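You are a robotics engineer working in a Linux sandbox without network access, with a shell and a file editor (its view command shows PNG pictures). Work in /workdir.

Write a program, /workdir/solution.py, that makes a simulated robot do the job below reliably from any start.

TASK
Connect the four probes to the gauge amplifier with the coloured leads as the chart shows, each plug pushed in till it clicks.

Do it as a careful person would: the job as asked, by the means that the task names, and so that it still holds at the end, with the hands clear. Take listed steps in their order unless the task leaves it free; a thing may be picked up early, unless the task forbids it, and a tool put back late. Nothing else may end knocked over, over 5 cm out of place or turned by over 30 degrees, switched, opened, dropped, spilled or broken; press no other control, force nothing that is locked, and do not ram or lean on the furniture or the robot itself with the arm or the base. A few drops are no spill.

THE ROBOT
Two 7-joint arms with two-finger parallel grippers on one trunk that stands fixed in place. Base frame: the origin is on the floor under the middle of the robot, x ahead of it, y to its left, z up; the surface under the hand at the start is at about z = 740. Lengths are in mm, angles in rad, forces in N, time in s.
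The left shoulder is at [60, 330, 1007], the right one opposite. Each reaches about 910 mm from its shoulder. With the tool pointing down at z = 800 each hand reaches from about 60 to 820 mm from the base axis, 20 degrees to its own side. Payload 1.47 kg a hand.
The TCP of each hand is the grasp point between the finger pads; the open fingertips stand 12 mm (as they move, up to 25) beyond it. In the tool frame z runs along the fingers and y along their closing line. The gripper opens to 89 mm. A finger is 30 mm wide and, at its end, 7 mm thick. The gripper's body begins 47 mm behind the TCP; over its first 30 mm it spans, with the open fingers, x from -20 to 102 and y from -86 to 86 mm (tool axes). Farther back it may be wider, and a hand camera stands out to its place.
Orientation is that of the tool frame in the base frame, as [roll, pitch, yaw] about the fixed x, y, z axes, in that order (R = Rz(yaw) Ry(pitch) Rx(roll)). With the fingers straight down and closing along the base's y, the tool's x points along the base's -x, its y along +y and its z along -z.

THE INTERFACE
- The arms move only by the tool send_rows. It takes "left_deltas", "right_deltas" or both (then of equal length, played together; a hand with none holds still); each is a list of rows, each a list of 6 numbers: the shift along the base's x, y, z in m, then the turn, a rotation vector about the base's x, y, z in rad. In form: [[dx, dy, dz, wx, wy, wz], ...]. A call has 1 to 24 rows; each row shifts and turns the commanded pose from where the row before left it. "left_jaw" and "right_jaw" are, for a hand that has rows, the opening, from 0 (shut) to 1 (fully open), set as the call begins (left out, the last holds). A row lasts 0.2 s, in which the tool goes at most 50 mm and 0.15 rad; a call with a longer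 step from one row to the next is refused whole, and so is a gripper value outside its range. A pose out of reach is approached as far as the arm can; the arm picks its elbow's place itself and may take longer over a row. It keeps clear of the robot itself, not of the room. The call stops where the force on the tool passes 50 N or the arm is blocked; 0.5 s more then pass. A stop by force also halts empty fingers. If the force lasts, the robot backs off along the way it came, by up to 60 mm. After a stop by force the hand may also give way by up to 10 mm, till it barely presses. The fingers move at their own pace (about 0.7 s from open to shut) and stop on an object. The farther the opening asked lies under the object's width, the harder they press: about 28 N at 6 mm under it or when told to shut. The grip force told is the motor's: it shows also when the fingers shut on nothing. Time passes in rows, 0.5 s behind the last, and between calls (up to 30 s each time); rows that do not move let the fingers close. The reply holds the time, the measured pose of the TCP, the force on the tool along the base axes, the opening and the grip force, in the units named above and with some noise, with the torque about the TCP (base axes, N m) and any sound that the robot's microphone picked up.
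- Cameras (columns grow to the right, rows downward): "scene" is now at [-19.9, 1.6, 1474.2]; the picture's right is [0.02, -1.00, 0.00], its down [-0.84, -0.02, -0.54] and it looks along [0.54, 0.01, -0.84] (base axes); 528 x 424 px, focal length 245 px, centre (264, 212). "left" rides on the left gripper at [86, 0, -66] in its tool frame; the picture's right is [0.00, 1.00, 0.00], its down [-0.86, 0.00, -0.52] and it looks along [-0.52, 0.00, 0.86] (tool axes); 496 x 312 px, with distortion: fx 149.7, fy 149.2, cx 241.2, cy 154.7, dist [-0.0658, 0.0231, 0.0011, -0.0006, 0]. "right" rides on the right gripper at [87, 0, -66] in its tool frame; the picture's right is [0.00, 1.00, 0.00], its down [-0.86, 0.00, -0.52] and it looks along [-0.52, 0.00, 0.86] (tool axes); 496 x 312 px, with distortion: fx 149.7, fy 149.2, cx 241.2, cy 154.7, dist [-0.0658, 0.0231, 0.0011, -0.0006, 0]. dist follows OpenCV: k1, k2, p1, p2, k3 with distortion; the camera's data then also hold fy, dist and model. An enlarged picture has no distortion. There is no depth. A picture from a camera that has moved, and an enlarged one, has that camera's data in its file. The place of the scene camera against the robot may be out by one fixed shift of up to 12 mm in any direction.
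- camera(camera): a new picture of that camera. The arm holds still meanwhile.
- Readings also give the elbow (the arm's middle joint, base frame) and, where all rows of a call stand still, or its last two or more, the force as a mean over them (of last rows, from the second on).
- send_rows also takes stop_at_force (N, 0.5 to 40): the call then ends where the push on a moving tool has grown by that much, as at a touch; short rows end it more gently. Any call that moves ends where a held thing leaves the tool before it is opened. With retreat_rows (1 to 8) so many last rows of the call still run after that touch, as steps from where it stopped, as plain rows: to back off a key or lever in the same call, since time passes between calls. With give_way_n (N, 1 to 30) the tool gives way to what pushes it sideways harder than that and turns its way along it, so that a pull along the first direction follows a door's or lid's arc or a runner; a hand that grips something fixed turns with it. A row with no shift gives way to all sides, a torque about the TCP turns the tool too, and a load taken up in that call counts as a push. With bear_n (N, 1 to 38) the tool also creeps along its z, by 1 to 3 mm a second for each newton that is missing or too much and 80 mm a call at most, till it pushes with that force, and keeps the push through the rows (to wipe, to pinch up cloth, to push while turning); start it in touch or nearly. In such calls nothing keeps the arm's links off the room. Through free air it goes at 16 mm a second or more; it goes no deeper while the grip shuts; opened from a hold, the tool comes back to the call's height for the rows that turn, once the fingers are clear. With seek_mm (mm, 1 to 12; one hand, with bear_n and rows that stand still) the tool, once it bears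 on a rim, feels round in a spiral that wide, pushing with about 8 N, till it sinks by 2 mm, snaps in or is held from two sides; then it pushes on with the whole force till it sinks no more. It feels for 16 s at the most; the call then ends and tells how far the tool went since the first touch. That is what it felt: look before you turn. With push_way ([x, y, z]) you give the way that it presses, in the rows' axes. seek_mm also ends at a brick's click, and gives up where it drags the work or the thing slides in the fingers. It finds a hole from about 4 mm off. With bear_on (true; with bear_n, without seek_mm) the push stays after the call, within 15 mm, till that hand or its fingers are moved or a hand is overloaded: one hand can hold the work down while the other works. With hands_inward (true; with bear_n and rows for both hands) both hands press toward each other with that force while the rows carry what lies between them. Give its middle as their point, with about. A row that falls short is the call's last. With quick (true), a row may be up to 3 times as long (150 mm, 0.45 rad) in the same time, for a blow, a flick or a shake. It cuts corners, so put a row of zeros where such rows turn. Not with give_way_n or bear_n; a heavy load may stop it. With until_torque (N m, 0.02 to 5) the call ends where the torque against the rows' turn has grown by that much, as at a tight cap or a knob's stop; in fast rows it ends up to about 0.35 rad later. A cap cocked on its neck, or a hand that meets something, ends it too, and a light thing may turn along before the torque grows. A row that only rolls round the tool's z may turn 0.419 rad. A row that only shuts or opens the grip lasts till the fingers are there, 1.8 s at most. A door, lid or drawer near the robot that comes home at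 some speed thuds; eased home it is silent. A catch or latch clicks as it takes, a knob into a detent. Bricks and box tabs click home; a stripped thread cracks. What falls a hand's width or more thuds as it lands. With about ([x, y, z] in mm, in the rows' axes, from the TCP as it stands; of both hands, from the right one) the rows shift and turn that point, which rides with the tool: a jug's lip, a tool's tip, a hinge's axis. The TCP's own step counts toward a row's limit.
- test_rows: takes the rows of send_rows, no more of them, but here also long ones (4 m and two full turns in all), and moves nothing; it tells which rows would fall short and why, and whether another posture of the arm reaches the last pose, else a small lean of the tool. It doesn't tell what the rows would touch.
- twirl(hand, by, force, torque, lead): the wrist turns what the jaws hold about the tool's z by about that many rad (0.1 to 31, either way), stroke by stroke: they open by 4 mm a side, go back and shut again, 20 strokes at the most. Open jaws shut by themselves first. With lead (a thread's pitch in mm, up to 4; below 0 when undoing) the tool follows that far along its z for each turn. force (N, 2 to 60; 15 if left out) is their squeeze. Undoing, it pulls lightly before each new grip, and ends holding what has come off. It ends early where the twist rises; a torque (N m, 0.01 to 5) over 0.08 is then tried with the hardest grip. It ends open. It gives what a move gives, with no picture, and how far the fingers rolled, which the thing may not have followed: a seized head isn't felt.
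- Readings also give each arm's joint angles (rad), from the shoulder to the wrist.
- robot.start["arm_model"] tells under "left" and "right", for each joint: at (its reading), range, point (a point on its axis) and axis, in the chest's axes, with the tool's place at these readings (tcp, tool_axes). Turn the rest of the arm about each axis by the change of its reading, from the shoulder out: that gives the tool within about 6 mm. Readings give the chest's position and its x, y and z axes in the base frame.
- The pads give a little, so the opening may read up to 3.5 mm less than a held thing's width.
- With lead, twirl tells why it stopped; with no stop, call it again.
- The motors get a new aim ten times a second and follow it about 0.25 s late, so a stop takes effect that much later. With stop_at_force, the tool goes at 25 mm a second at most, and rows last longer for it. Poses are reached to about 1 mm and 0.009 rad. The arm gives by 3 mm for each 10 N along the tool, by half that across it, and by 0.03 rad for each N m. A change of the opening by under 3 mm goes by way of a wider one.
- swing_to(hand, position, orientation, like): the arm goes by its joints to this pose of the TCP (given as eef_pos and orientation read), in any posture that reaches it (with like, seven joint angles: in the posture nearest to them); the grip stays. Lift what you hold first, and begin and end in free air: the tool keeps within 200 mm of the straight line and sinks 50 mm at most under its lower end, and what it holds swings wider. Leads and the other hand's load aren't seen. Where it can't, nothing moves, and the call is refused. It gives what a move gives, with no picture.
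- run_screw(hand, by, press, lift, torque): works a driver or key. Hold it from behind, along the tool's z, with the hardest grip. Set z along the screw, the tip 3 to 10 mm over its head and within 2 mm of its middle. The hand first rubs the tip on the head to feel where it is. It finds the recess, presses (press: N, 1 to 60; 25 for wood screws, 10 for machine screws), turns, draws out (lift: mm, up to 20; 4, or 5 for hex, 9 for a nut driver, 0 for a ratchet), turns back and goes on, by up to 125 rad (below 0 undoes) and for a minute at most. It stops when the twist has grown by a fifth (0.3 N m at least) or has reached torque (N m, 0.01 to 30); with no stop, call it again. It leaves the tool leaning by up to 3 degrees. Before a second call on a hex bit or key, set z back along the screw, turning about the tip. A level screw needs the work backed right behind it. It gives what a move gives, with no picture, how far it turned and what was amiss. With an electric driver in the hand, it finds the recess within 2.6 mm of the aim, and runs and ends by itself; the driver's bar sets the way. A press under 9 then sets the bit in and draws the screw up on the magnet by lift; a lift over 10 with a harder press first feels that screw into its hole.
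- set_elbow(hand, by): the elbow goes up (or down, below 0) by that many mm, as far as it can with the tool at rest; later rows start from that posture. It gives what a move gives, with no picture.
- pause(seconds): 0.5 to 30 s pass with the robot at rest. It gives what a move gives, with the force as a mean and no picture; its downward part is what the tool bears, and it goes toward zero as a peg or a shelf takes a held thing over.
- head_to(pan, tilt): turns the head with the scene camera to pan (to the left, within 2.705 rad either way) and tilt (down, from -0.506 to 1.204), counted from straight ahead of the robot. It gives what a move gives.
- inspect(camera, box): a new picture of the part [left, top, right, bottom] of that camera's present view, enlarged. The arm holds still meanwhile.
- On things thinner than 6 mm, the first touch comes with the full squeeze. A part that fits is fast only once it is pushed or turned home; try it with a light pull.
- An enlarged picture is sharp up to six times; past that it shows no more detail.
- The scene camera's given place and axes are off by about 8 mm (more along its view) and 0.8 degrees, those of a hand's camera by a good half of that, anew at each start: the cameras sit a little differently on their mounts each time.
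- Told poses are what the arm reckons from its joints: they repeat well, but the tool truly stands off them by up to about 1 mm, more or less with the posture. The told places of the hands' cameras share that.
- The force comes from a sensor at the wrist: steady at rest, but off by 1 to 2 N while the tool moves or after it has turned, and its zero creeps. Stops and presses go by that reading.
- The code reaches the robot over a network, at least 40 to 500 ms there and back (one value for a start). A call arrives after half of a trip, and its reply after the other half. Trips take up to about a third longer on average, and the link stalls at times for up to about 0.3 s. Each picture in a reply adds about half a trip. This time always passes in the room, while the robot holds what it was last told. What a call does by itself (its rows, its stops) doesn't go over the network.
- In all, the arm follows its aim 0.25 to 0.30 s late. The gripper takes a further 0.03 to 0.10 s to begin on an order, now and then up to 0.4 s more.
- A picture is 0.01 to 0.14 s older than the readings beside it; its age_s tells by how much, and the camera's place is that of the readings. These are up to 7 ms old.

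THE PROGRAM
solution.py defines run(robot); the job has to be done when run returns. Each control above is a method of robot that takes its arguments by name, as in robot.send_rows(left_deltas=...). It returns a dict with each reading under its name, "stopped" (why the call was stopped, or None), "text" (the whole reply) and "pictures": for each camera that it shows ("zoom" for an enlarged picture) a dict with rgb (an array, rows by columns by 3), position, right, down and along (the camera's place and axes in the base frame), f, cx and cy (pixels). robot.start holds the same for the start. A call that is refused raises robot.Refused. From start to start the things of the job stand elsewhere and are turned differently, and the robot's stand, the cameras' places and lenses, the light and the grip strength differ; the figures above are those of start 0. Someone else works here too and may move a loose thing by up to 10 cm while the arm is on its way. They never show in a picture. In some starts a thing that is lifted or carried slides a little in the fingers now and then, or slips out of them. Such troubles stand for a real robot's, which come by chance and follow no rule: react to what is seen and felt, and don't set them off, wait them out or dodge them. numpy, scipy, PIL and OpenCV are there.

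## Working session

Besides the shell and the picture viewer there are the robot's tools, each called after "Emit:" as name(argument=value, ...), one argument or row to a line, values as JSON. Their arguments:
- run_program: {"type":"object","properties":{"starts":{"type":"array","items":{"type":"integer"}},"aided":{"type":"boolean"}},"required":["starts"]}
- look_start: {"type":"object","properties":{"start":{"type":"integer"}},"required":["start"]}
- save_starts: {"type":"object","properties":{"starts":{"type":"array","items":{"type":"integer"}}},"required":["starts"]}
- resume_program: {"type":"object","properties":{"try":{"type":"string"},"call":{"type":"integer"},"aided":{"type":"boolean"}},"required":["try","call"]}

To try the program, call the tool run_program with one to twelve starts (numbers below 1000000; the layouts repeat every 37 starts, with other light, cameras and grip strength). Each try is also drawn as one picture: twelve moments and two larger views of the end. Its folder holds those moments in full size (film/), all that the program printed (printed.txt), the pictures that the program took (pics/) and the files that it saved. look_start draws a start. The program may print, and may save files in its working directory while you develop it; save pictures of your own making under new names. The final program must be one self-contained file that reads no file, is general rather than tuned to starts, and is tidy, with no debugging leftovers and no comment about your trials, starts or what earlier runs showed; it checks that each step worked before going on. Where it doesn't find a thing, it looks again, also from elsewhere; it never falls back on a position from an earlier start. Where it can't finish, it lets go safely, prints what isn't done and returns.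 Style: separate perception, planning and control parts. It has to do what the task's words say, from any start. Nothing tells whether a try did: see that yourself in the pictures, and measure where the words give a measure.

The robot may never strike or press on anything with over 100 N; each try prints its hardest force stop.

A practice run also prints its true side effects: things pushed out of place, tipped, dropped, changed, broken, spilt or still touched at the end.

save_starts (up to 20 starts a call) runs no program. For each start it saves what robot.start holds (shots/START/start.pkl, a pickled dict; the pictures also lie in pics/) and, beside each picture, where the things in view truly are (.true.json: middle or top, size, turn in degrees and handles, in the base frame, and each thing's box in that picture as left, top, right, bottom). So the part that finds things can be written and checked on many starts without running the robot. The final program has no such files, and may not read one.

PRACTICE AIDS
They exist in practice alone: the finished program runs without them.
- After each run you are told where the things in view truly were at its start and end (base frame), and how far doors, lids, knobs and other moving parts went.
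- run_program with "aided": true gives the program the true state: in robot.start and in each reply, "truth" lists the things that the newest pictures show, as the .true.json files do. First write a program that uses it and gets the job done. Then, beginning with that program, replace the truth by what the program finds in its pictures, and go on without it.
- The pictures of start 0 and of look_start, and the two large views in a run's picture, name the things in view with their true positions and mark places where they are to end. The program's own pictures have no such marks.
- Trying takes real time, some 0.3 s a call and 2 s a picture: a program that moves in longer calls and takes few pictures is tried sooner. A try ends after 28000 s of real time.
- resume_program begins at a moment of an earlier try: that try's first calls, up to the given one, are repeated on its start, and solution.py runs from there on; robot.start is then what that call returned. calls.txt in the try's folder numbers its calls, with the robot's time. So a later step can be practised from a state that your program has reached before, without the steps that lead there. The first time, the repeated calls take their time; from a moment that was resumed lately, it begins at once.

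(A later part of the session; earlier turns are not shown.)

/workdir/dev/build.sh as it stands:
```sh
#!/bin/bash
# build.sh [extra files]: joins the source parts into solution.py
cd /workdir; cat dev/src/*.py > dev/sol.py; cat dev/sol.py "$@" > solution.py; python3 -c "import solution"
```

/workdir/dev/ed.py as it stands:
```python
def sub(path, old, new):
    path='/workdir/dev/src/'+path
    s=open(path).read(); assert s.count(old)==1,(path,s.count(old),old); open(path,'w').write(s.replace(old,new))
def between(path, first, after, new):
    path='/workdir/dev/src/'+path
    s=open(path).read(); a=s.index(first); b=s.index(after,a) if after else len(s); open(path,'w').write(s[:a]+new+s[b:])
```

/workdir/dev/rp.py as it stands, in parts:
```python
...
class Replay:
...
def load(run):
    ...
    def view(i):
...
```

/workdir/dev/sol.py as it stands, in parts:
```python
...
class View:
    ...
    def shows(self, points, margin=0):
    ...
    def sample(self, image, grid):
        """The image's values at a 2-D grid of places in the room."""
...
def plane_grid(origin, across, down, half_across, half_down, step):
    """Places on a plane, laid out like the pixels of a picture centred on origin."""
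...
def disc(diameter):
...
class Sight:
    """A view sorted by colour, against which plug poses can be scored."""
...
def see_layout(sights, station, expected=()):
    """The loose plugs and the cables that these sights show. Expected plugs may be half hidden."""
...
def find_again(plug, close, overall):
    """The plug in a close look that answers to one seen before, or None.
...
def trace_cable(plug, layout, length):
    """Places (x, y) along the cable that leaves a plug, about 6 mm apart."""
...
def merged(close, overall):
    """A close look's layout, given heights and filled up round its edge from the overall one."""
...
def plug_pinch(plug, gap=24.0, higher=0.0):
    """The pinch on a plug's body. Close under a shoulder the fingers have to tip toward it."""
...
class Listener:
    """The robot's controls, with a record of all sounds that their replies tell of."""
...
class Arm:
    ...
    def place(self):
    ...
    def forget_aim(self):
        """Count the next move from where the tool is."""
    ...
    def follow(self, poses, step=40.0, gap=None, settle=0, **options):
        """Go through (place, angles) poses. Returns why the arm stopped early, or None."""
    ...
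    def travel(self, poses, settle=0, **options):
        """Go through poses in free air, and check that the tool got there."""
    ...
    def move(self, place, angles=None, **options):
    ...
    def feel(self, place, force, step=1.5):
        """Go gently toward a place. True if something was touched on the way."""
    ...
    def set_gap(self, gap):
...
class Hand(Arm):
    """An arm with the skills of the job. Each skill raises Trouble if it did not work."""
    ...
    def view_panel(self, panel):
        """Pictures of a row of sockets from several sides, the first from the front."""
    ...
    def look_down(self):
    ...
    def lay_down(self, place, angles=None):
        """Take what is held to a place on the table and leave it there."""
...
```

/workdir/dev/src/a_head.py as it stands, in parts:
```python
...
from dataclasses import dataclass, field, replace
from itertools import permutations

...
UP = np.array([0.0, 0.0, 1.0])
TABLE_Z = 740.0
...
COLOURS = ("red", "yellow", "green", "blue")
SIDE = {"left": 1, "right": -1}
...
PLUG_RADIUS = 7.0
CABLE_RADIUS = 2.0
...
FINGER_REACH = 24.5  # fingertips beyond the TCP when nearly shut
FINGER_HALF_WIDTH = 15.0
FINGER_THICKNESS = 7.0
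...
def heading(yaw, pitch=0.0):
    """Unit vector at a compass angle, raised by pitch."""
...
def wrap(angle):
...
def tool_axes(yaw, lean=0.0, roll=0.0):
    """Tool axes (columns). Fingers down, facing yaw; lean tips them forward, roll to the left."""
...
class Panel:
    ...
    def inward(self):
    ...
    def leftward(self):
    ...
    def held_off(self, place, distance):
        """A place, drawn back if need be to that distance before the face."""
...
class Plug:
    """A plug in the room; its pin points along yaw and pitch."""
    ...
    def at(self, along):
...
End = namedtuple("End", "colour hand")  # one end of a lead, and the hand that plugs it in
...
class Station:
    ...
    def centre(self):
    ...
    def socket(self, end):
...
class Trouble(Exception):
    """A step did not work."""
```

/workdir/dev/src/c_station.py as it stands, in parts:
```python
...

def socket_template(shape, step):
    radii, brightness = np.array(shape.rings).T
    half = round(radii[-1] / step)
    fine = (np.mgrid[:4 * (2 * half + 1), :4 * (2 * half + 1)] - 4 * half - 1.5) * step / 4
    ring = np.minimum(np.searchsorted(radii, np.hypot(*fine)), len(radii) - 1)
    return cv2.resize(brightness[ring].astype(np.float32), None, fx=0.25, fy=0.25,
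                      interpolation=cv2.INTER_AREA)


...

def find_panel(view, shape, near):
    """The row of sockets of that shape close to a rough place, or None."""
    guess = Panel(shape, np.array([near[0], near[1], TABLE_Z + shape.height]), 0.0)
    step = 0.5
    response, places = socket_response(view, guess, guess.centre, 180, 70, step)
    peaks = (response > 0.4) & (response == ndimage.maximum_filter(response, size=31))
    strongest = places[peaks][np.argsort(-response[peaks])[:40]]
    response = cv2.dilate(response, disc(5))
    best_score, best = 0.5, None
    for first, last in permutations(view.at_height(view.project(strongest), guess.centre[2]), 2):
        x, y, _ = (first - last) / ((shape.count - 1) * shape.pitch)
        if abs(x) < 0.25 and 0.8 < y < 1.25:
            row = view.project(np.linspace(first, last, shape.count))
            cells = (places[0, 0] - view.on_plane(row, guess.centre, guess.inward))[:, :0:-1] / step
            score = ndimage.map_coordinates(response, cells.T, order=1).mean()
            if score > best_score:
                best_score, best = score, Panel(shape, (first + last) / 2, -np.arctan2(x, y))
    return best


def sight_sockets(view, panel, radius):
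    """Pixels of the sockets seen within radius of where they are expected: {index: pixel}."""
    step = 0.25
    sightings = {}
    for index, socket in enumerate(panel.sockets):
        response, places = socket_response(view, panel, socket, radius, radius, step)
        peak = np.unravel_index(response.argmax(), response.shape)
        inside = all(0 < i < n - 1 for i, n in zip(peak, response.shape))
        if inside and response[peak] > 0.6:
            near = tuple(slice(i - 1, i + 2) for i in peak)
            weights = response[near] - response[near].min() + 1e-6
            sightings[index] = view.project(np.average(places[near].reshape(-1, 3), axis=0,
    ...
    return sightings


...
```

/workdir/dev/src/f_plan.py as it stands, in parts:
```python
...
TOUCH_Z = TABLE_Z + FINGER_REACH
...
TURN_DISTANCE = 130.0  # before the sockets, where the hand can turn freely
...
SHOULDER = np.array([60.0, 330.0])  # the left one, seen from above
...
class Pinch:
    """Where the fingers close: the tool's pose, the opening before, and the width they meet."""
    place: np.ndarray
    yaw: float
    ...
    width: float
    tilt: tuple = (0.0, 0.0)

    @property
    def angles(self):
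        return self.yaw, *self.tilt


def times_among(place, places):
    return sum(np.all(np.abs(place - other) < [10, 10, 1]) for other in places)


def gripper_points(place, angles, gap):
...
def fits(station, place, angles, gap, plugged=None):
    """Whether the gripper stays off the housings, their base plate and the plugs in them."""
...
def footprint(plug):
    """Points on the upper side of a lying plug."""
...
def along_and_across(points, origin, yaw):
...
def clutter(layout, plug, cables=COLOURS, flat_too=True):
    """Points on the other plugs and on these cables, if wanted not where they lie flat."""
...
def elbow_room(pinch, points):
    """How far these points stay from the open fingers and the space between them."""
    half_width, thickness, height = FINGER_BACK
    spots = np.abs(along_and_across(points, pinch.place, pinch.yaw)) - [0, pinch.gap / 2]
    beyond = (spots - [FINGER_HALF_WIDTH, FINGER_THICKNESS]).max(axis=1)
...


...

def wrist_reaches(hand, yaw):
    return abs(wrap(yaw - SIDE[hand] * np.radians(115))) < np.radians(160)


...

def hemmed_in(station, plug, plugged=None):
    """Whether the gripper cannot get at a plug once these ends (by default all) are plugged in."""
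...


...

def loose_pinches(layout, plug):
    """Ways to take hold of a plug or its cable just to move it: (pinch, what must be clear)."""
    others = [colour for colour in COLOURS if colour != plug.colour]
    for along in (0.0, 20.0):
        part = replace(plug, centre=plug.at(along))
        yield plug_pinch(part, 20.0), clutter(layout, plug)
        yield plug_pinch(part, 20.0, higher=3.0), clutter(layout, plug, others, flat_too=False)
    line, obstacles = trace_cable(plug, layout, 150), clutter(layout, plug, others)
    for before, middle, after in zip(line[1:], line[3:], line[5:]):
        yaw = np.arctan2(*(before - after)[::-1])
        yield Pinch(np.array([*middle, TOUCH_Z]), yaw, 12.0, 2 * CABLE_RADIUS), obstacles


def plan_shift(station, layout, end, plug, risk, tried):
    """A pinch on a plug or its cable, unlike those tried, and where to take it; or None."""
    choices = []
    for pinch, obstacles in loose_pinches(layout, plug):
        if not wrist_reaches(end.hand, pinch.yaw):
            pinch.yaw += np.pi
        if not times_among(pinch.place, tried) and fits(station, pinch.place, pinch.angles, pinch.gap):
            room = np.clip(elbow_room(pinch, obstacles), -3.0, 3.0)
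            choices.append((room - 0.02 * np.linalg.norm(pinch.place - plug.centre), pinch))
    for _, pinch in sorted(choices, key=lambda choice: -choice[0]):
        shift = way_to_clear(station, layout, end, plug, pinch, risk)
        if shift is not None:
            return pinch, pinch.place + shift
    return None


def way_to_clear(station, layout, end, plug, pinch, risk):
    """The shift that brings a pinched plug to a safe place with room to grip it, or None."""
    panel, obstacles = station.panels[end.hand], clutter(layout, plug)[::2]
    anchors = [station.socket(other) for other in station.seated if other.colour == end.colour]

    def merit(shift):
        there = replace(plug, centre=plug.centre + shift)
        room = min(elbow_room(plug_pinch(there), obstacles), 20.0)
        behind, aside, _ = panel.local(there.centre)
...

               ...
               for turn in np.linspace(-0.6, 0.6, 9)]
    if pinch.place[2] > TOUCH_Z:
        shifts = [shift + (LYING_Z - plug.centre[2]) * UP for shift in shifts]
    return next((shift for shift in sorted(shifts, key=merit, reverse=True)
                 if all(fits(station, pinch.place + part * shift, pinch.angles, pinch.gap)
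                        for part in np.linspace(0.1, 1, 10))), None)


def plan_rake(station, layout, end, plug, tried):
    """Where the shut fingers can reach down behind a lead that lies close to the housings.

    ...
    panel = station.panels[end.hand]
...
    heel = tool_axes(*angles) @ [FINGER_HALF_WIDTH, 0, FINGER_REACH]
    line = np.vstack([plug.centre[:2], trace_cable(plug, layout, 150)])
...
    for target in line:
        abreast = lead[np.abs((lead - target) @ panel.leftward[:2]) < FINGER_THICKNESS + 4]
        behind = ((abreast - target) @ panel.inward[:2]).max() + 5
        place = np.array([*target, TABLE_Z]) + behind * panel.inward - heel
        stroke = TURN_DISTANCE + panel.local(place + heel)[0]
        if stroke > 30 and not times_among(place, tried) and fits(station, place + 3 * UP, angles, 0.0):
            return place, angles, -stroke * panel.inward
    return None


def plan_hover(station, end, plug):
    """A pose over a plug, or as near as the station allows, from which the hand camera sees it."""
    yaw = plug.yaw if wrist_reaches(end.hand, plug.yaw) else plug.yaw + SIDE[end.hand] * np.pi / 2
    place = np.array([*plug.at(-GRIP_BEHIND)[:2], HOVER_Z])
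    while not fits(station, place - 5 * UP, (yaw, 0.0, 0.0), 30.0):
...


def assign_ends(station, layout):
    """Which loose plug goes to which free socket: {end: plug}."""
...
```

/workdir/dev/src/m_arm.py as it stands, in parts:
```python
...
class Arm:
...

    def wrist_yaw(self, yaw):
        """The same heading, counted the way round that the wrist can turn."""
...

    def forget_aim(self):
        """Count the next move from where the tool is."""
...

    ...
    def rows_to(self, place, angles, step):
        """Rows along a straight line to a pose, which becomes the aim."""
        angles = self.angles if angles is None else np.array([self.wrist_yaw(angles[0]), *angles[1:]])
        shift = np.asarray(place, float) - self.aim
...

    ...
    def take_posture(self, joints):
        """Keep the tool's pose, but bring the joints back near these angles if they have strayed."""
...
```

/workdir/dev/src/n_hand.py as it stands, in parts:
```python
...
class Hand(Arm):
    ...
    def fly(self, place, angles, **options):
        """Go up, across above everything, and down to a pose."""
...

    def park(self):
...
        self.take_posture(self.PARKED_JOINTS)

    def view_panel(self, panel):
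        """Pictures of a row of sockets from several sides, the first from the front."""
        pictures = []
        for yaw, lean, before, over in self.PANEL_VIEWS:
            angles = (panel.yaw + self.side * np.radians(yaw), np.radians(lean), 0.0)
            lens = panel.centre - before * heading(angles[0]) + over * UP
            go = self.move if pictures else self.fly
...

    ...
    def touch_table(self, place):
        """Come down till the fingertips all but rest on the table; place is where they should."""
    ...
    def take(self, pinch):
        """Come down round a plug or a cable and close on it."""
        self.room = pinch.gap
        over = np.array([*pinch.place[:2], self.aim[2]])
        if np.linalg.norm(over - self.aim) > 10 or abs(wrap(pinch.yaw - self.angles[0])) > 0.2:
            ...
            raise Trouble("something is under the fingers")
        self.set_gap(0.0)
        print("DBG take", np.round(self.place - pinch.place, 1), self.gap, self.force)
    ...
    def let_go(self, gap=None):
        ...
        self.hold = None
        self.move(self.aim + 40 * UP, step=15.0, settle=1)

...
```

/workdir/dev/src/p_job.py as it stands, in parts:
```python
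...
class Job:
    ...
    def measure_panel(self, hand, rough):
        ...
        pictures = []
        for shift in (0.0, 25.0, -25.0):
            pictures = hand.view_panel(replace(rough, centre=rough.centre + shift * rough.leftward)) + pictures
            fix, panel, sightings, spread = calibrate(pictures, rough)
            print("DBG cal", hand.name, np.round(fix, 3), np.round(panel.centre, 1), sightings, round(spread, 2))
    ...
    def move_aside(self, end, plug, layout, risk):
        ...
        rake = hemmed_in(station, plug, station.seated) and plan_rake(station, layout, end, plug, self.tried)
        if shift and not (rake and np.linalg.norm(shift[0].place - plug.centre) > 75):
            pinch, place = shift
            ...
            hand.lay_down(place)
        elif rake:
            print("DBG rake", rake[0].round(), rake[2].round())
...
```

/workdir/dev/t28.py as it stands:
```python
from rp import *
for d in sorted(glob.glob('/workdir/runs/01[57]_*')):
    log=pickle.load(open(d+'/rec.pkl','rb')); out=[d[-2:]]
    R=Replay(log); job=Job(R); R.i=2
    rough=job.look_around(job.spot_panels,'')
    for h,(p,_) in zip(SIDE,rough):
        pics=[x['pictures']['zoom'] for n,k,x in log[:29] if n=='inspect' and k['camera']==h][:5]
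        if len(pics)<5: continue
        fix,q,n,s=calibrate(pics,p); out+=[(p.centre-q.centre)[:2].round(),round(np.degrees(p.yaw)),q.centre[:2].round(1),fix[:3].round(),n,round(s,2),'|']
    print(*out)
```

View /workdir/pics/z.png

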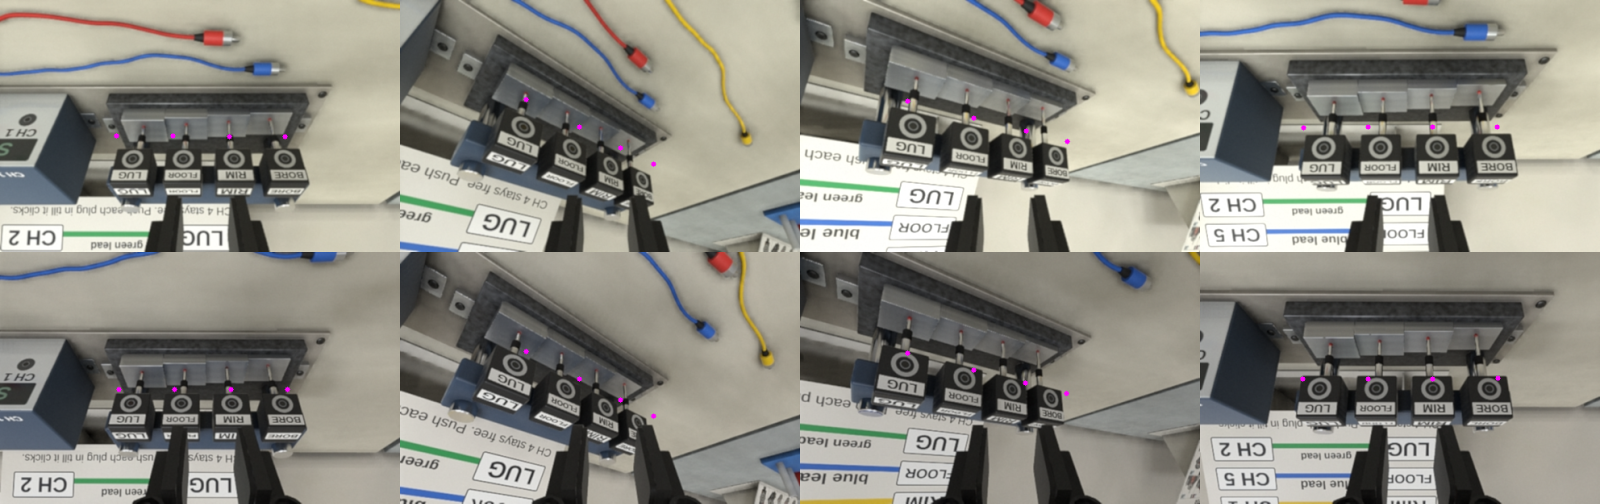

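```bash
cd /workdir/dev; python3 - <<'EOF'
from ed import *
between('c_station.py','def socket_template(','def find_panel(','''def socket_likeness(face, shape, step):
    """How much each pixel of a front view, step mm apart, looks like the middle of a socket."""
    radii, brightness = np.array(shape.rings).T
    half = round(radii[-1] / step)
    fine = (np.mgrid[:4 * (2 * half + 1), :4 * (2 * half + 1)] - 4 * half - 1.5) * step / 4
    ring = np.minimum(np.searchsorted(radii, np.hypot(*fine)), len(radii) - 1)
    template = cv2.resize(brightness[ring].astype(np.float32), None, fx=0.25, fy=0.25,
                          interpolation=cv2.INTER_AREA)
    window = disc(2 * half).astype(np.float32)
    template = (template - template[window > 0].mean()) * window
    total, squares, match = (cv2.filter2D(image, -1, kernel) for image, kernel
                             in ((face, window), (face ** 2, window), (face, template)))
    contrast = np.sqrt(np.maximum(squares - total ** 2 / window.sum(), 9 * window.sum()))
    return match / (contrast * np.linalg.norm(template))


def socket_response(view, panel, around, half_sizes, step, scales):
    """How much each place on the panel's face looks like a socket of about its size: (response, places)."""
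    rim = round(15 / step)
    grid = plane_grid(around, -panel.leftward, -UP, *np.add(half_sizes, rim * step), step)
    face = view.sample(view.grey, grid) - 100
    response = np.max([socket_likeness(face, panel.shape, step / scale) for scale in scales], axis=0)
    return (response * view.shows(grid, 3))[rim:-rim, rim:-rim], grid[rim:-rim, rim:-rim]


''')
sub('c_station.py','guess.centre, 180, 70, step)','guess.centre, (180, 70), step, np.linspace(0.8, 1.22, 7))')
sub('c_station.py','socket, radius, radius, step)','socket, (radius, radius), step, (0.94, 1, 1.06))')
sub('p_job.py','''        for shift in (0.0, 25.0, -25.0):
            pictures = hand.view_panel(replace(rough, centre=rough.centre + shift * rough.leftward)) + pictures
''','''        for shift in ((0, 0, 0), (20, 20, 0), (-20, -20, 0)):
            pictures = hand.view_panel(replace(rough, centre=rough.centre + shift)) + pictures
''')
EOF
./build.sh dev/dbg.py; sed -i 's/01\[57\]/01[578]/' t28.py; time python3 t28.py | sed 's/\[[^]]*\]//g' | xargs; grep -B2 -E 'under|closed to' ../runs/018_start104/log.txt | grep shift | cut -d' ' -f1,4- | xargs;  python3 ev.py 104:65 104:88 104:99 104:243 104:278 104:304 97:195 97:207 | cut -c1-110
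```

```text
38 1 20 0.08 | 1 25 0.1 | 40 0 20 0.13 | 1 25 0.06 | 41 0 20 0.07 | 0 25 0.14 | 45 0 20 0.11 | 0 25 0.11 | 47 0 20 0.13 | 0 25 0.2 | 48 1 20 0.06 | 1 25 0.13 | 53 0 20 0.12 | 0 25 0.23 | 54 1 20 0.17 | 1 25 0.1 | 61 0 20 0.22 | 1 25 0.3 | 66 0 20 0.11 | 0 25 0.15 | 72 0 20 0.11 | 0 25 0.08 | 73 0 20 0.08 | 0 25 0.13 | 76 0 20 0.09 | 0 25 0.16 | 79 80 0 20 0.13 | 0 25 0.19 | 81 0 20 0.1 | 0 25 0.07 | 83 0 20 0.1 | 87 -1 20 0.17 | -1 25 0.09 | 88 -1 20 0.2 | 0 25 0.09 | 89 1 20 0.15 | 1 25 0.16 | 92 0 20 0.14 | 0 25 0.07 | 93 0 20 0.13 | 0 25 0.15 | 94 1 20 0.07 | 1 25 0.09 | 95 0 20 0.13 | 0 25 0.08 | 00 0 20 0.1 | 0 25 0.16 | 01 0 17 0.13 | 02 0 20 0.07 | 0 25 0.15 | 04 1 20 0.29 | 1 25 0.18 | 05 0 20 0.19 | 0 25 0.17 | 06 0 20 0.17 | 0 25 0.14 | 07 0 20 0.18 | 0 25 0.13 | 08 1 20 0.15 | 1 25 0.2 | 79 1 20 0.06 | 0 25 0.16 | 96 1 20 0.08 | 1 25 0.14 | 97 0 20 0.1 | 0 25 0.08 | 99 0 20 0.12 |
63 [-0. -4. 19.] 14.0 [ 0. 80. 0.] 74 [-0. -4. 22.] 14.0 [ 0. 105. 0.] 85 [ 1. 16. 19.] 14.0 [ 0. 80. 0.] 97 [ 1. -4. 19.] 14.0 [-100. 32. 0.] 108 [ 1. -4. 22.] 14.0 [-100. 32. 0.] 119 [-3. 16. 19.] 14.0 [-100. 32. 0.] 241 [-1. -4. 19.] 14.0 [-100. -32. 0.] 252 [-2. 16. 22.] 14.0 [-32. 44. 0.] 264 [-0. -4. 22.] 14.0 [-100. -32. 0.] 275 [ -9. -102. 18.] 4.0 [-35. 0. 0.] 302 [-1. -4. 19.] 14.0 [17. 52. 0.] 313 [-2. -3. 19.] 14.0 [-100. -32. 0.] 324 [-1. -4. 22.] 14.0 [17. 52. 0.] 335 [-2. -3. 22.] 14.0 [-100. -32. 0.] 346 [ 3. 16. 19.] 14.0 [17. 52. 0.]
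104:65 left cmd [  0.3  -0.1 -24.6] loc [-65.6 106.4  38.8] [436. 245.] yaw 87 F [0.3, 0.0, 1.0] T [0.02, 0.03
104:88 left cmd [ -0.2  -0.1 -24.8] loc [-63.6 126.5  38.3] [438. 265.] yaw 86 F [-0.1, -0.5, 0.9] T [-0.01, -
104:99 left cmd [ -0.1  -0.5 -24.7] loc [-81.1 104.3  38.8] [421. 243.] yaw 100 F [0.2, 0.3, 0.7] T [0.01, 0.0
104:243 left cmd [ -0.1  -0.3 -24.6] loc [-68.3  92.2  39. ] [434. 231.] yaw 77 F [-0.2, 0.3, 1.2] T [-0.07, -
104:278 left cmd [  0.1  -0.2 -21.1] loc [-91.5   1.4  31.8] [412. 140.] yaw 76 F [-0.3, 0.1, 3.2] T [0.04, -0
104:304 left cmd [  0.2   0.  -25.1] loc [-132.9   67.9   38.8] [370. 206.] yaw 75 F [0.1, 0.0, 1.2] T [0.06, 
97:195 right cmd [ -0.5   0.  -24.8] loc [-123.6  -20.9   29.2] [ 382. -181.] yaw -88 F [-0.2, -0.4, 1.7] T [-
97:207 right cmd [0. 0. 0.] loc [-125.8  -20.9   28.7] [ 380. -181.] yaw -91 F [0.4, -0.7, 2.5] T [-0.05, -0.0
real	4m22.461s
user	4m21.329s
sys	0m0.870s
```

View /workdir/pics/z.png

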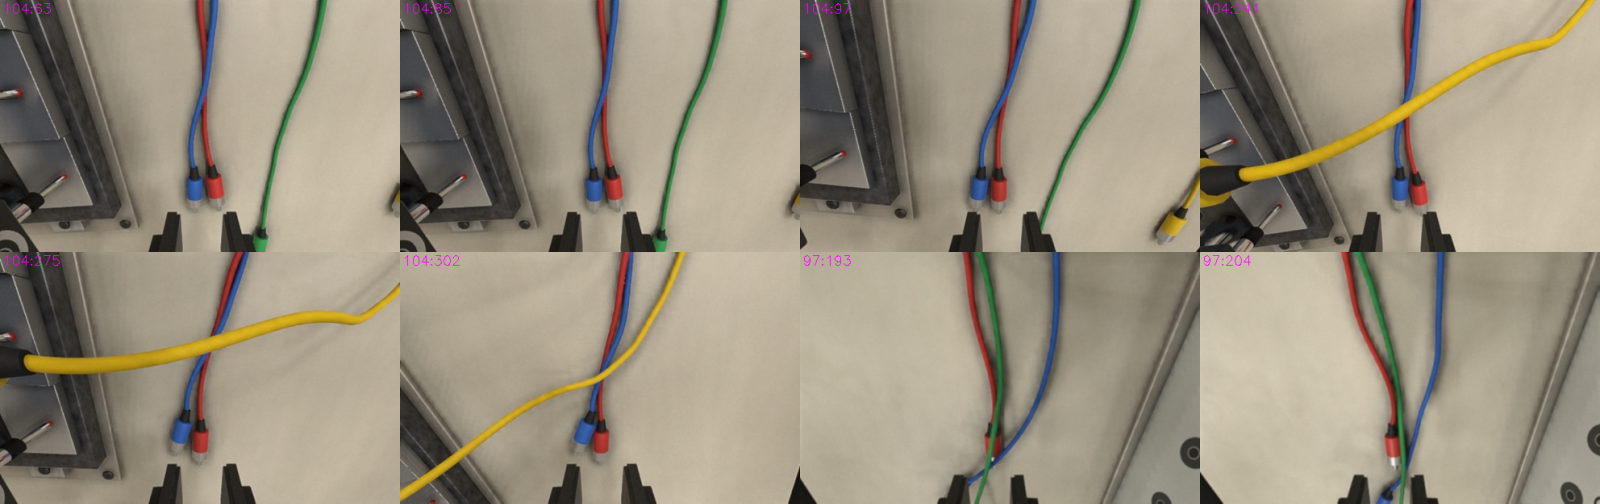

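```bash
cd /workdir/dev; cat > x1.py <<'EOF'

def run(robot):
    np.set_printoptions(suppress=True,precision=1)
    robot.start["pictures"].update(robot.camera(camera="left")["pictures"])
    R=Listener(robot); h=Hand(R,"left")
    def plugs():
        t=R.camera(camera="left")["truth"]
        return {x["name"][:-5]:x for x in t if x["name"].endswith("plug") and x["middle"][1]>0}
    def show(tag):
        P=plugs(); print(tag,{c:np.round(P[c]["middle"]).tolist() for c in ("blue","red") if c in P}); return P
    P=show("start")
    for colour,yaw,gap,shift in (("blue",87,0,(3,50,0)),("red",100,0,(-35,0,0)),("red",100,7,(-30,0,0)),("blue",87,0,(-3,-40,0)),("blue",87,7,(-25,45,0))):
        c=np.array(P[colour]["middle"],float); ang=(np.radians(yaw),0,0)
        top=c+(7+FINGER_REACH)*UP
        h.travel([(np.array([*c[:2],h.aim[2]]),ang),(top+8*UP,None)],gap=gap,settle=2)
        h.feel(top-4*UP,3,step=1.0); z=h.place[2]
        s=h.follow([(h.aim+shift,None)],step=5,bear_n=4)
        print(colour,gap,shift,z,h.place,h.force,s)
        h.forget_aim(); h.move(h.aim+50*UP,settle=2)
        P=show("  ->")
EOF
./build.sh dev/x1.py; python3 -c "
import json;print(json.load(open('/workdir/shots/5/pics/000_scene.true.json')))" | cut -c1-400
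```

```text
{'time_s': 0.0, 'things': [{'name': 'red lead', 'centre': [495.0, 204.0, 742.0], 'corners': [[431.0, -51.0, 747.0], [431.0, -51.0, 747.0], [559.0, 461.0, 747.0], [559.0, 461.0, 747.0]], 'top_z': 747.0, 'box': [197, 177, 315, 229]}, {'name': 'red plug', 'centre': [564.0, 482.0, 747.0], 'size': [14.0, 14.0, 48.0], 'yaw': 165.0, 'tilt': 90, 'foot_top_z': [739.0, 755.0]}, {'name': 'red plug', 'centre'
```

Emit:
resume_program(
  try="018_start104",
  call=62,
  aided=true,
)

```text
start 104: the program crashed; ended at 111 s after 2 calls; force stops 0; side effects: none; picture: runs/019_start104/film.png
truly, at the start (base frame, mm): red lead middle [435.0, 81.0, 744.0]; red plug middle [417.0, 365.0, 747.0], turned 5.0 degrees; red plug middle [443.0, -201.0, 747.0], turned -179.0 degrees; yellow lead middle [250.0, -12.0, 742.0]; yellow plug middle [244.0, 273.0, 747.0], turned 5.0 degrees; yellow plug middle [257.0, -298.0, 747.0], turned 5.0 degrees; blue lead middle [439.0, 15.0, 744.0]; blue plug middle [439.0, 289.0, 747.0], turned -169.0 degrees; blue plug middle [428.0, -256.0, 747.0], turned 10.0 degrees; green lead middle [360.0, 47.0, 742.0]; green plug middle [374.0, 325.0, 747.0], turned 162.0 degrees; green plug middle [348.0, -230.0, 747.0], turned 1.0 degrees; wiring chart middle [761.0, 6.0, 908.0], turned -89.0 degrees
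truly, at the end (base frame, mm): red lead middle [402.0, -32.0, 743.0]; red plug middle [418.0, 253.0, 747.0], turned -178.0 degrees; red plug middle [369.0, -315.0, 747.0], turned 3.0 degrees; yellow lead middle [250.0, -12.0, 742.0]; yellow plug middle [244.0, 273.0, 747.0], turned 5.0 degrees; yellow plug middle [257.0, -298.0, 747.0], turned 5.0 degrees; blue lead middle [424.0, -24.0, 743.0]; blue plug middle [437.0, 254.0, 747.0], turned 176.0 degrees; blue plug middle [421.0, -303.0, 747.0], turned -7.0 degrees; green lead middle [360.0, 47.0, 742.0]; green plug middle [374.0, 325.0, 747.0], turned 162.0 degrees; green plug middle [348.0, -230.0, 747.0], turned 1.0 degrees; wiring chart middle [761.0, 6.0, 908.0], turned -89.0 degrees
Traceback (most recent call last):
  File "solution.py", line 1593, in run
    P=show("start")
  File "solution.py", line 1592, in show
    P=plugs(); print(tag,{c:np.round(P[c]["middle"]).tolist() for c in ("blue","red") if c in P}); return P
  File "solution.py", line 1590, in plugs
    return {x["name"][:-5]:x for x in t if x["name"].endswith("plug") and x["middle"][1]>0}
                                                                          ~^^^^^^^^^^
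KeyError: 'middle'
```

```bash
cd /workdir/dev; sed -i 's/"middle"/"centre"/g' x1.py; ./build.sh dev/x1.py
```

```text
(no output)
```

Emit:
resume_program(
  try="018_start104",
  call=62,
  aided=true,
)

```text
start 104: the program ran to its end; ended at 159 s after 27 calls; force stops 0; side effects: none; picture: runs/020_start104/film.png
truly, at the start (base frame, mm): red lead middle [435.0, 81.0, 744.0]; red plug middle [417.0, 365.0, 747.0], turned 5.0 degrees; red plug middle [443.0, -201.0, 747.0], turned -179.0 degrees; yellow lead middle [250.0, -12.0, 742.0]; yellow plug middle [244.0, 273.0, 747.0], turned 5.0 degrees; yellow plug middle [257.0, -298.0, 747.0], turned 5.0 degrees; blue lead middle [439.0, 15.0, 744.0]; blue plug middle [439.0, 289.0, 747.0], turned -169.0 degrees; blue plug middle [428.0, -256.0, 747.0], turned 10.0 degrees; green lead middle [360.0, 47.0, 742.0]; green plug middle [374.0, 325.0, 747.0], turned 162.0 degrees; green plug middle [348.0, -230.0, 747.0], turned 1.0 degrees; wiring chart middle [761.0, 6.0, 908.0], turned -89.0 degrees
truly, at the end (base frame, mm): red lead middle [386.0, -31.0, 744.0]; red plug middle [395.0, 252.0, 747.0], turned -37.0 degrees; red plug middle [348.0, -314.0, 747.0], turned -145.0 degrees; yellow lead middle [250.0, -12.0, 742.0]; yellow plug middle [244.0, 273.0, 747.0], turned 5.0 degrees; yellow plug middle [257.0, -298.0, 747.0], turned 5.0 degrees; blue lead middle [420.0, -9.0, 743.0]; blue plug middle [433.0, 268.0, 747.0], turned 174.0 degrees; blue plug middle [424.0, -288.0, 747.0], turned 5.0 degrees; green lead middle [360.0, 47.0, 742.0]; green plug middle [374.0, 325.0, 747.0], turned 162.0 degrees; green plug middle [348.0, -230.0, 747.0], turned 1.0 degrees
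start {'blue': [437.0, 254.0, 747.0], 'red': [418.0, 253.0, 747.0]}
blue 0 (3, 50, 0) 777.9 [440.6 303.  774.1] [0.1 0.  0.1] None
  -> {'blue': [437.0, 262.0, 747.0], 'red': [419.0, 254.0, 747.0]}
red 0 (-35, 0, 0) 777.8 [384.6 252.9 772.1] [-0.2 -0.2 -0.1] None
  -> {'blue': [437.0, 262.0, 747.0], 'red': [418.0, 254.0, 747.0]}
red 7 (-30, 0, 0) 777.1 [388.1 254.4 776.5] [ 0.2  0.  -0.2] None
  -> {'blue': [436.0, 261.0, 747.0], 'red': [396.0, 253.0, 748.0]}
blue 0 (-3, -40, 0) 777.9 [433.8 220.8 776.5] [0.4 0.1 0. ] None
  -> {'blue': [436.0, 256.0, 747.0], 'red': [395.0, 252.0, 748.0]}
blue 7 (-25, 45, 0) 778.2 [410.8 300.9 775.9] [-0.2 -0.2 -0.1] None
  -> {'blue': [433.0, 268.0, 747.0], 'red': [395.0, 252.0, 747.0]}
```

```bash
cd /workdir/dev; cat > x1.py <<'EOF'

def run(robot):
    np.set_printoptions(suppress=True,precision=1)
    robot.start["pictures"].update(robot.camera(camera="left")["pictures"])
    R=Listener(robot); h=Hand(R,"left")
    def plugs():
        t=R.camera(camera="left")["truth"]
        return {x["name"][:-5]:x for x in t if x["name"].endswith("plug") and x["centre"][1]>0}
    def show(tag):
        P=plugs(); print(tag,{c:np.round(P[c]["centre"]).tolist() for c in ("blue","red") if c in P}); return P
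    P=show("start")
    plug=Plug("red",np.array(P["red"]["centre"],float),np.radians(100)); plug.centre=plug.at(-2.5)
    g=plug_pinch(plug,22,3); land=g.place+52*plug.axis
    h.travel([(np.array([*land[:2],h.aim[2]]),g.angles),(land+20*UP,None)],gap=g.gap,settle=2)
    print(h.feel(land,6,step=2.5),h.place)
    print(h.feel(g.place,6,step=4),h.place,h.force); h.look_down()
    h.set_gap(0); print(h.gap); show("closed")
    h.lay_down(g.place+[-20,40,0]); show("end"); h.look_down()
EOF
./build.sh dev/x1.py
```

```text
(no output)
```

Emit:
resume_program(
  try="018_start104",
  call=62,
  aided=true,
)

```text
start 104: the program ran to its end; ended at 129 s after 14 calls; force stops 0; side effects: none; picture: runs/021_start104/film.png
truly, at the start (base frame, mm): red lead middle [435.0, 81.0, 744.0]; red plug middle [417.0, 365.0, 747.0], turned 5.0 degrees; red plug middle [443.0, -201.0, 747.0], turned -179.0 degrees; yellow lead middle [250.0, -12.0, 742.0]; yellow plug middle [244.0, 273.0, 747.0], turned 5.0 degrees; yellow plug middle [257.0, -298.0, 747.0], turned 5.0 degrees; blue lead middle [439.0, 15.0, 744.0]; blue plug middle [439.0, 289.0, 747.0], turned -169.0 degrees; blue plug middle [428.0, -256.0, 747.0], turned 10.0 degrees; green lead middle [360.0, 47.0, 742.0]; green plug middle [374.0, 325.0, 747.0], turned 162.0 degrees; green plug middle [348.0, -230.0, 747.0], turned 1.0 degrees; wiring chart middle [761.0, 6.0, 908.0], turned -89.0 degrees
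truly, at the end (base frame, mm): red lead middle [404.0, 8.0, 743.0]; red plug middle [398.0, 293.0, 747.0], turned 11.0 degrees; red plug middle [374.0, -276.0, 747.0], turned 166.0 degrees; yellow lead middle [250.0, -12.0, 742.0]; yellow plug middle [244.0, 273.0, 747.0], turned 5.0 degrees; yellow plug middle [257.0, -298.0, 747.0], turned 5.0 degrees; blue lead middle [422.0, -19.0, 743.0]; blue plug middle [452.0, 254.0, 747.0], turned 166.0 degrees; blue plug middle [422.0, -296.0, 747.0], turned -5.0 degrees; green lead middle [360.0, 47.0, 743.0]; green plug middle [374.0, 325.0, 747.0], turned 162.0 degrees; green plug middle [348.0, -230.0, 747.0], turned 12.0 degrees
start {'blue': [437.0, 254.0, 747.0], 'red': [418.0, 253.0, 747.0]}
False [410.4 298.  769.6]
False [419.9 246.8 769.3] [-0.1  0.   0.1]
14.0
closed {'blue': [449.0, 248.0, 747.0], 'red': [419.0, 253.0, 747.0]}
end {'blue': [452.0, 254.0, 747.0], 'red': [398.0, 293.0, 747.0]}
```

```bash
cd /workdir/dev; python3 - <<'EOF'
from ed import *
sub('f_plan.py','''    tilt: tuple = (0.0, 0.0)

    @property
    def angles(self):
        return self.yaw, *self.tilt
''','''    tilt: tuple = (0.0, 0.0)
    run_up: float = 0.0  # the fingers come down this far ahead and plough their way back

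    @property
    def angles(self):
        return self.yaw, *self.tilt

    @property
    def landing(self):
        return self.place + self.run_up * heading(self.yaw)
''')
sub('f_plan.py','along_and_across(points, pinch.place, pinch.yaw)) - [0','along_and_across(points, pinch.landing, pinch.yaw)) - [0')
sub('f_plan.py','"""How far these points stay from the open fingers and the space between them."""','"""How far these points stay from the open fingers as they come down, and from between them."""')
between('f_plan.py','def wrist_reaches(','def hemmed_in(','''def wrist_yaw(hand, yaw):
    """The same heading, counted the way round that this wrist can turn."""
    middle = SIDE[hand] * np.radians(120)
    return middle + wrap(yaw - middle)


def wrist_reserve(hand, place, yaw):
    """How far the wrist is from its inward stop when the tool faces yaw at that place."""
    side = SIDE[hand]
    return side * wrist_yaw(hand, yaw) - np.arctan2(side * place[1] - SHOULDER[1], place[0] - SHOULDER[0])


def wrist_reaches(hand, place, yaw):
    """Whether the tool can face yaw there; the elbow makes up for a little beyond the wrist's stop."""
    return wrist_reserve(hand, place, yaw) > -0.15


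def plan_grip(station, layout, end, plug, tried):
    """A grip from which the plug can be pushed in; None if there is no room or it failed twice."""
    def margin(pinch):
        return min(elbow_room(pinch, obstacles), (pinch.gap - pinch.width) / 2)

    obstacles = clutter(layout, plug)
    pinches = [plug_pinch(plug, gap) for gap in (24.0, 21.5, 19.0)]
    return max((p for p in pinches if margin(p) > 1.0 and times_among(p.place, tried) < 2
                and wrist_reaches(end.hand, p.place, p.yaw) and fits(station, p.place, p.angles, p.gap)),
               key=margin, default=None)


''')
between('f_plan.py','def loose_pinches(','def way_to_clear(','''def loose_pinches(layout, plug):
    """Ways to take hold of a plug or its cable just to move it: (pinch, room for the fingers)."""
    others = [colour for colour in COLOURS if colour != plug.colour]
    for higher, obstacles in ((0.0, clutter(layout, plug)),
                              (3.0, clutter(layout, plug, others, flat_too=False))):
        pinches = [plug_pinch(replace(plug, centre=plug.at(20.0)), 20.0, higher)]
        pinches += [replace(plug_pinch(plug, 22.0 if run_up else 20.0, higher), run_up=run_up)
                    for run_up in (0, 25, 40, 55, 70, 90, -35, -50)]
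        yield from ((pinch, elbow_room(pinch, obstacles)) for pinch in pinches)
    line, obstacles = trace_cable(plug, layout, 150), clutter(layout, plug, others)
    for before, middle, after in zip(line[1:], line[3:], line[5:]):
        pinch = Pinch(np.array([*middle, TOUCH_Z]), np.arctan2(*(before - after)[::-1]), 12.0, 2 * CABLE_RADIUS)
        yield pinch, elbow_room(pinch, obstacles) - 1.0


def plan_shift(station, layout, end, plug, risk, tried):
    """The best way, unlike those tried, to carry a plug into the clear; or None."""
    def merit(choice):
        pinch, room = choice
        return np.clip(room, -3.0, 3.0) - 0.02 * np.linalg.norm(pinch.landing - plug.centre)

    turn = 0.0 if wrist_reaches(end.hand, plug.centre, plug.yaw) else SIDE[end.hand] * 1.2
    for pinch, room in sorted(loose_pinches(layout, plug), key=merit, reverse=True):
        if not wrist_reaches(end.hand, pinch.place, pinch.yaw):
            pinch = replace(pinch, yaw=pinch.yaw + np.pi, tilt=np.negative(pinch.tilt), run_up=-pinch.run_up)
        if not times_among(pinch.landing, tried) and fits(station, pinch.landing, pinch.angles, pinch.gap):
            way = way_to_clear(station, layout, end, plug, pinch, risk)
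            if way is not None:
                return Shift(pinch, room, pinch.place + way, (pinch.yaw + turn, *pinch.tilt))
    return None


''')
sub('f_plan.py','''def times_among(''','''Shift = namedtuple("Shift", "pinch room place angles")  # a pinch, its room, and the pose to let go in


def times_among(''')
sub('f_plan.py','''        there = replace(plug, centre=plug.centre + shift)
''','''        there = replace(plug, centre=plug.centre + shift - np.clip(shift @ sideways, -lag, lag) * sideways)
''')
sub('f_plan.py','''if other.colour == end.colour]

    def merit(shift):''','''if other.colour == end.colour]
    on_cable, sideways = pinch.width < PLUG_RADIUS, heading(plug.yaw + np.pi / 2)
    lag = on_cable * 0.3 * np.linalg.norm(pinch.place - plug.centre)

    def merit(shift):''')
sub('f_plan.py','    if pinch.place[2] > TOUCH_Z:\n','    if not on_cable:\n')
sub('f_plan.py','np.linspace(0.1, 1, 10)','np.linspace(0, 1, 11)')
between('f_plan.py','    angles = (panel.yaw, np.radians(25), 0.0)','def plan_hover(','''    line = np.vstack([plug.centre[:2], trace_cable(plug, layout, 150)])
    lead = np.vstack([footprint(plug)[:, :2], line + CABLE_RADIUS * panel.inward[:2]])
    for target, lean in product(line, np.radians([12, 25])):
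        abreast = lead[np.abs((lead - target) @ panel.leftward[:2]) < FINGER_THICKNESS + 4]
        heel = np.array([*target, TABLE_Z]) + (((abreast - target) @ panel.inward[:2]).max() + 5) * panel.inward
        stroke = panel.held_off(heel, TURN_DISTANCE) - heel
        outward = max(0.0, 0.25 - wrist_reserve(end.hand, heel + stroke, panel.yaw))
        angles = (panel.yaw + SIDE[end.hand] * outward, lean, 0.0)
        place = heel - tool_axes(*angles) @ [FINGER_HALF_WIDTH, 0, FINGER_REACH]
        if (np.linalg.norm(stroke) > 30 and not times_among(place, tried)
                and fits(station, place + 3 * UP, angles, 0.0)):
            return place, angles, stroke
    return None


''')
sub('a_head.py','import permutations','import permutations, product')
sub('f_plan.py','''    yaw = plug.yaw if wrist_reaches(end.hand, plug.yaw) else plug.yaw + SIDE[end.hand] * np.pi / 2
''','''    yaw = plug.yaw + (0.0 if wrist_reaches(end.hand, plug.centre, plug.yaw) else SIDE[end.hand] * np.pi / 2)
''')
between('m_arm.py','    def wrist_yaw(','    def forget_aim(','')
sub('m_arm.py','self.wrist_yaw(angles[0])','wrist_yaw(self.name, angles[0])')
between('n_hand.py','    def park(','    def view_panel(','''    def park(self):
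        """Go up and aside, out of the scene camera's view and the other hand's way."""
        for _ in range(3):
            with suppress(Trouble):
                self.fly([350.0, self.side * 450.0, 1020.0], (self.side * 1.0, 0.0, 0.0))
                self.take_posture(self.PARKED_JOINTS)
                return
        raise Trouble(f"the {self.name} arm cannot get clear")

''')
between('n_hand.py','        over = np.array([*pinch.place[:2], self.aim[2]])','        self.set_gap(0.0)','''        over = np.array([*pinch.landing[:2], max(self.aim[2], pinch.landing[2] + 25)])
        if np.linalg.norm(over - self.aim) > 10 or abs(wrap(pinch.yaw - self.angles[0])) > 0.2:
            self.fly(over, pinch.angles)
        self.travel([(over, pinch.angles), (pinch.landing + 25 * UP, None)], gap=pinch.gap, step=20.0,
                    settle=2)
        if pinch.width < PLUG_RADIUS:
            self.touch_table(pinch.place)
        elif self.feel(pinch.landing, 6, step=2.5) and self.place[2] > pinch.landing[2] + 3:
            raise Trouble("something is under the fingers")
        if pinch.run_up and self.feel([*pinch.place[:2], self.place[2]], 8, step=4.0):
            raise Trouble("something is in the fingers' way")
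''')
sub('n_hand.py','self.move(self.aim + 40 * UP, step=15.0, settle=1)','self.follow([(self.aim + 40 * UP, None)], step=15.0, settle=1)')
between('p_job.py','        if shift and not (rake','        elif rake:','''        if shift and not (rake and (shift.room < 0 or np.linalg.norm(shift.pinch.place - plug.centre) > 75)):
            print("DBG shift", (shift.pinch.place - plug.centre).round(), shift.pinch.width, shift.pinch.run_up, round(shift.room), (shift.place - shift.pinch.place).round())
            self.tried.append(shift.pinch.landing)
            hand.take(shift.pinch)
            hand.lay_down(shift.place, shift.angles)
''')
EOF
./build.sh dev/dbg.py; cat > t29.py <<'EOF'
"""replans recorded close looks: t29.py run:call ..."""
from rp import *
import time
for a in sys.argv[1:]:
    r,j=a.split(':'); j=int(j); log,job,view=load('01[578]_start'+r); st=job.station
    d=sorted(glob.glob('/workdir/runs/01[578]_start'+r))[-1]
    for w in [l.split() for l in open(d+'/log.txt')]:
        if int(w[0])>=j: break
        if len(w)>4 and w[2]=='---': end=End(w[3],w[4]); i=int(w[0])
        if len(w)>4 and w[2]=='push' and w[-1]=='True': st.seated.add(end)
    ov=see_layout([Sight(view(i-1)),Sight(view(i))],st); loose=assign_ends(st,ov)
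    cl=see_layout([Sight(view(j))],st,loose.values()); p=find_again(loose[end],cl,ov); L=merged(cl,ov); t=time.time()
    g=plan_grip(st,L,end,p,[]); s=plan_shift(st,L,end,p,lambda x:0,[]); k=hemmed_in(st,p,st.seated) and plan_rake(st,L,end,p,[])
    print(a,end.colour,'grip',g and g.gap,'shift',s and ((s.pinch.place-p.centre).round().tolist(),s.pinch.width,s.pinch.run_up,round(s.room),(s.place-s.pinch.place).round().tolist()),'rake',k and ((k[0]-p.centre).round().tolist(),np.degrees(k[1]).round().tolist()),round(time.time()-t,1))
EOF
python3 t29.py 104:63 104:97 104:241 104:302 97:193 100:46 100:61 92:57 92:79 61:85 61:115
```

```text
104:63 blue grip None shift ([-0.0, -4.0, 19.0], 14.0, 55, 12, [0.0, 80.0, 0.0]) rake ([22.0, 0.0, 20.0], [1.0, 12.0, 0.0]) 0.2
104:97 red grip None shift ([1.0, -4.0, 19.0], 14.0, 55, 11, [-100.0, 32.0, 0.0]) rake False 0.2
104:241 blue grip None shift ([-1.0, -4.0, 19.0], 14.0, 70, 23, [-76.0, -25.0, 0.0]) rake False 0.2
104:302 red grip None shift ([-1.0, -4.0, 19.0], 14.0, 40, 6, [17.0, 52.0, 0.0]) rake False 0.2
DBG lifted (array([ 0.4, -1.9,  0. ]), np.float64(0.44)) (array([ 0.2, -0.4, -0.3]), -5, np.float64(0.44))
97:193 red grip None shift ([-0.0, 4.0, 22.0], 14.0, -50, 0, [-52.0, 17.0, 0.0]) rake False 0.2
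100:46 blue grip None shift ([-12.0, -70.0, 18.0], 4.0, 0.0, 4, [-44.0, 32.0, 0.0]) rake ([15.0, 1.0, 22.0], [16.0, 25.0, 0.0]) 0.5
100:61 blue grip None shift ([-10.0, -36.0, 18.0], 4.0, 0.0, -7, [-21.0, 28.0, 0.0]) rake ([19.0, 1.0, 22.0], [21.0, 25.0, 0.0]) 1.5
92:57 green grip None shift ([-2.0, -3.0, 22.0], 14.0, -35, 8, [0.0, 80.0, 0.0]) rake False 0.2
92:79 blue grip None shift ([5.0, 15.0, 22.0], 14.0, 0.0, 4, [-21.0, 28.0, 0.0]) rake False 0.3Traceback (most recent call last):
  File "/workdir/dev/t29.py", line 12, in <module>
    cl=see_layout([Sight(view(j))],st,loose.values()); p=find_again(loose[end],cl,ov); L=merged(cl,ov); t=time.time()
                         ~~~~^^^
  File "/workdir/dev/rp.py", line 36, in view
    n,k,r=log[i]; c=k['camera']
                    ~^^^^^^^^^^
KeyError: 'camera'
```

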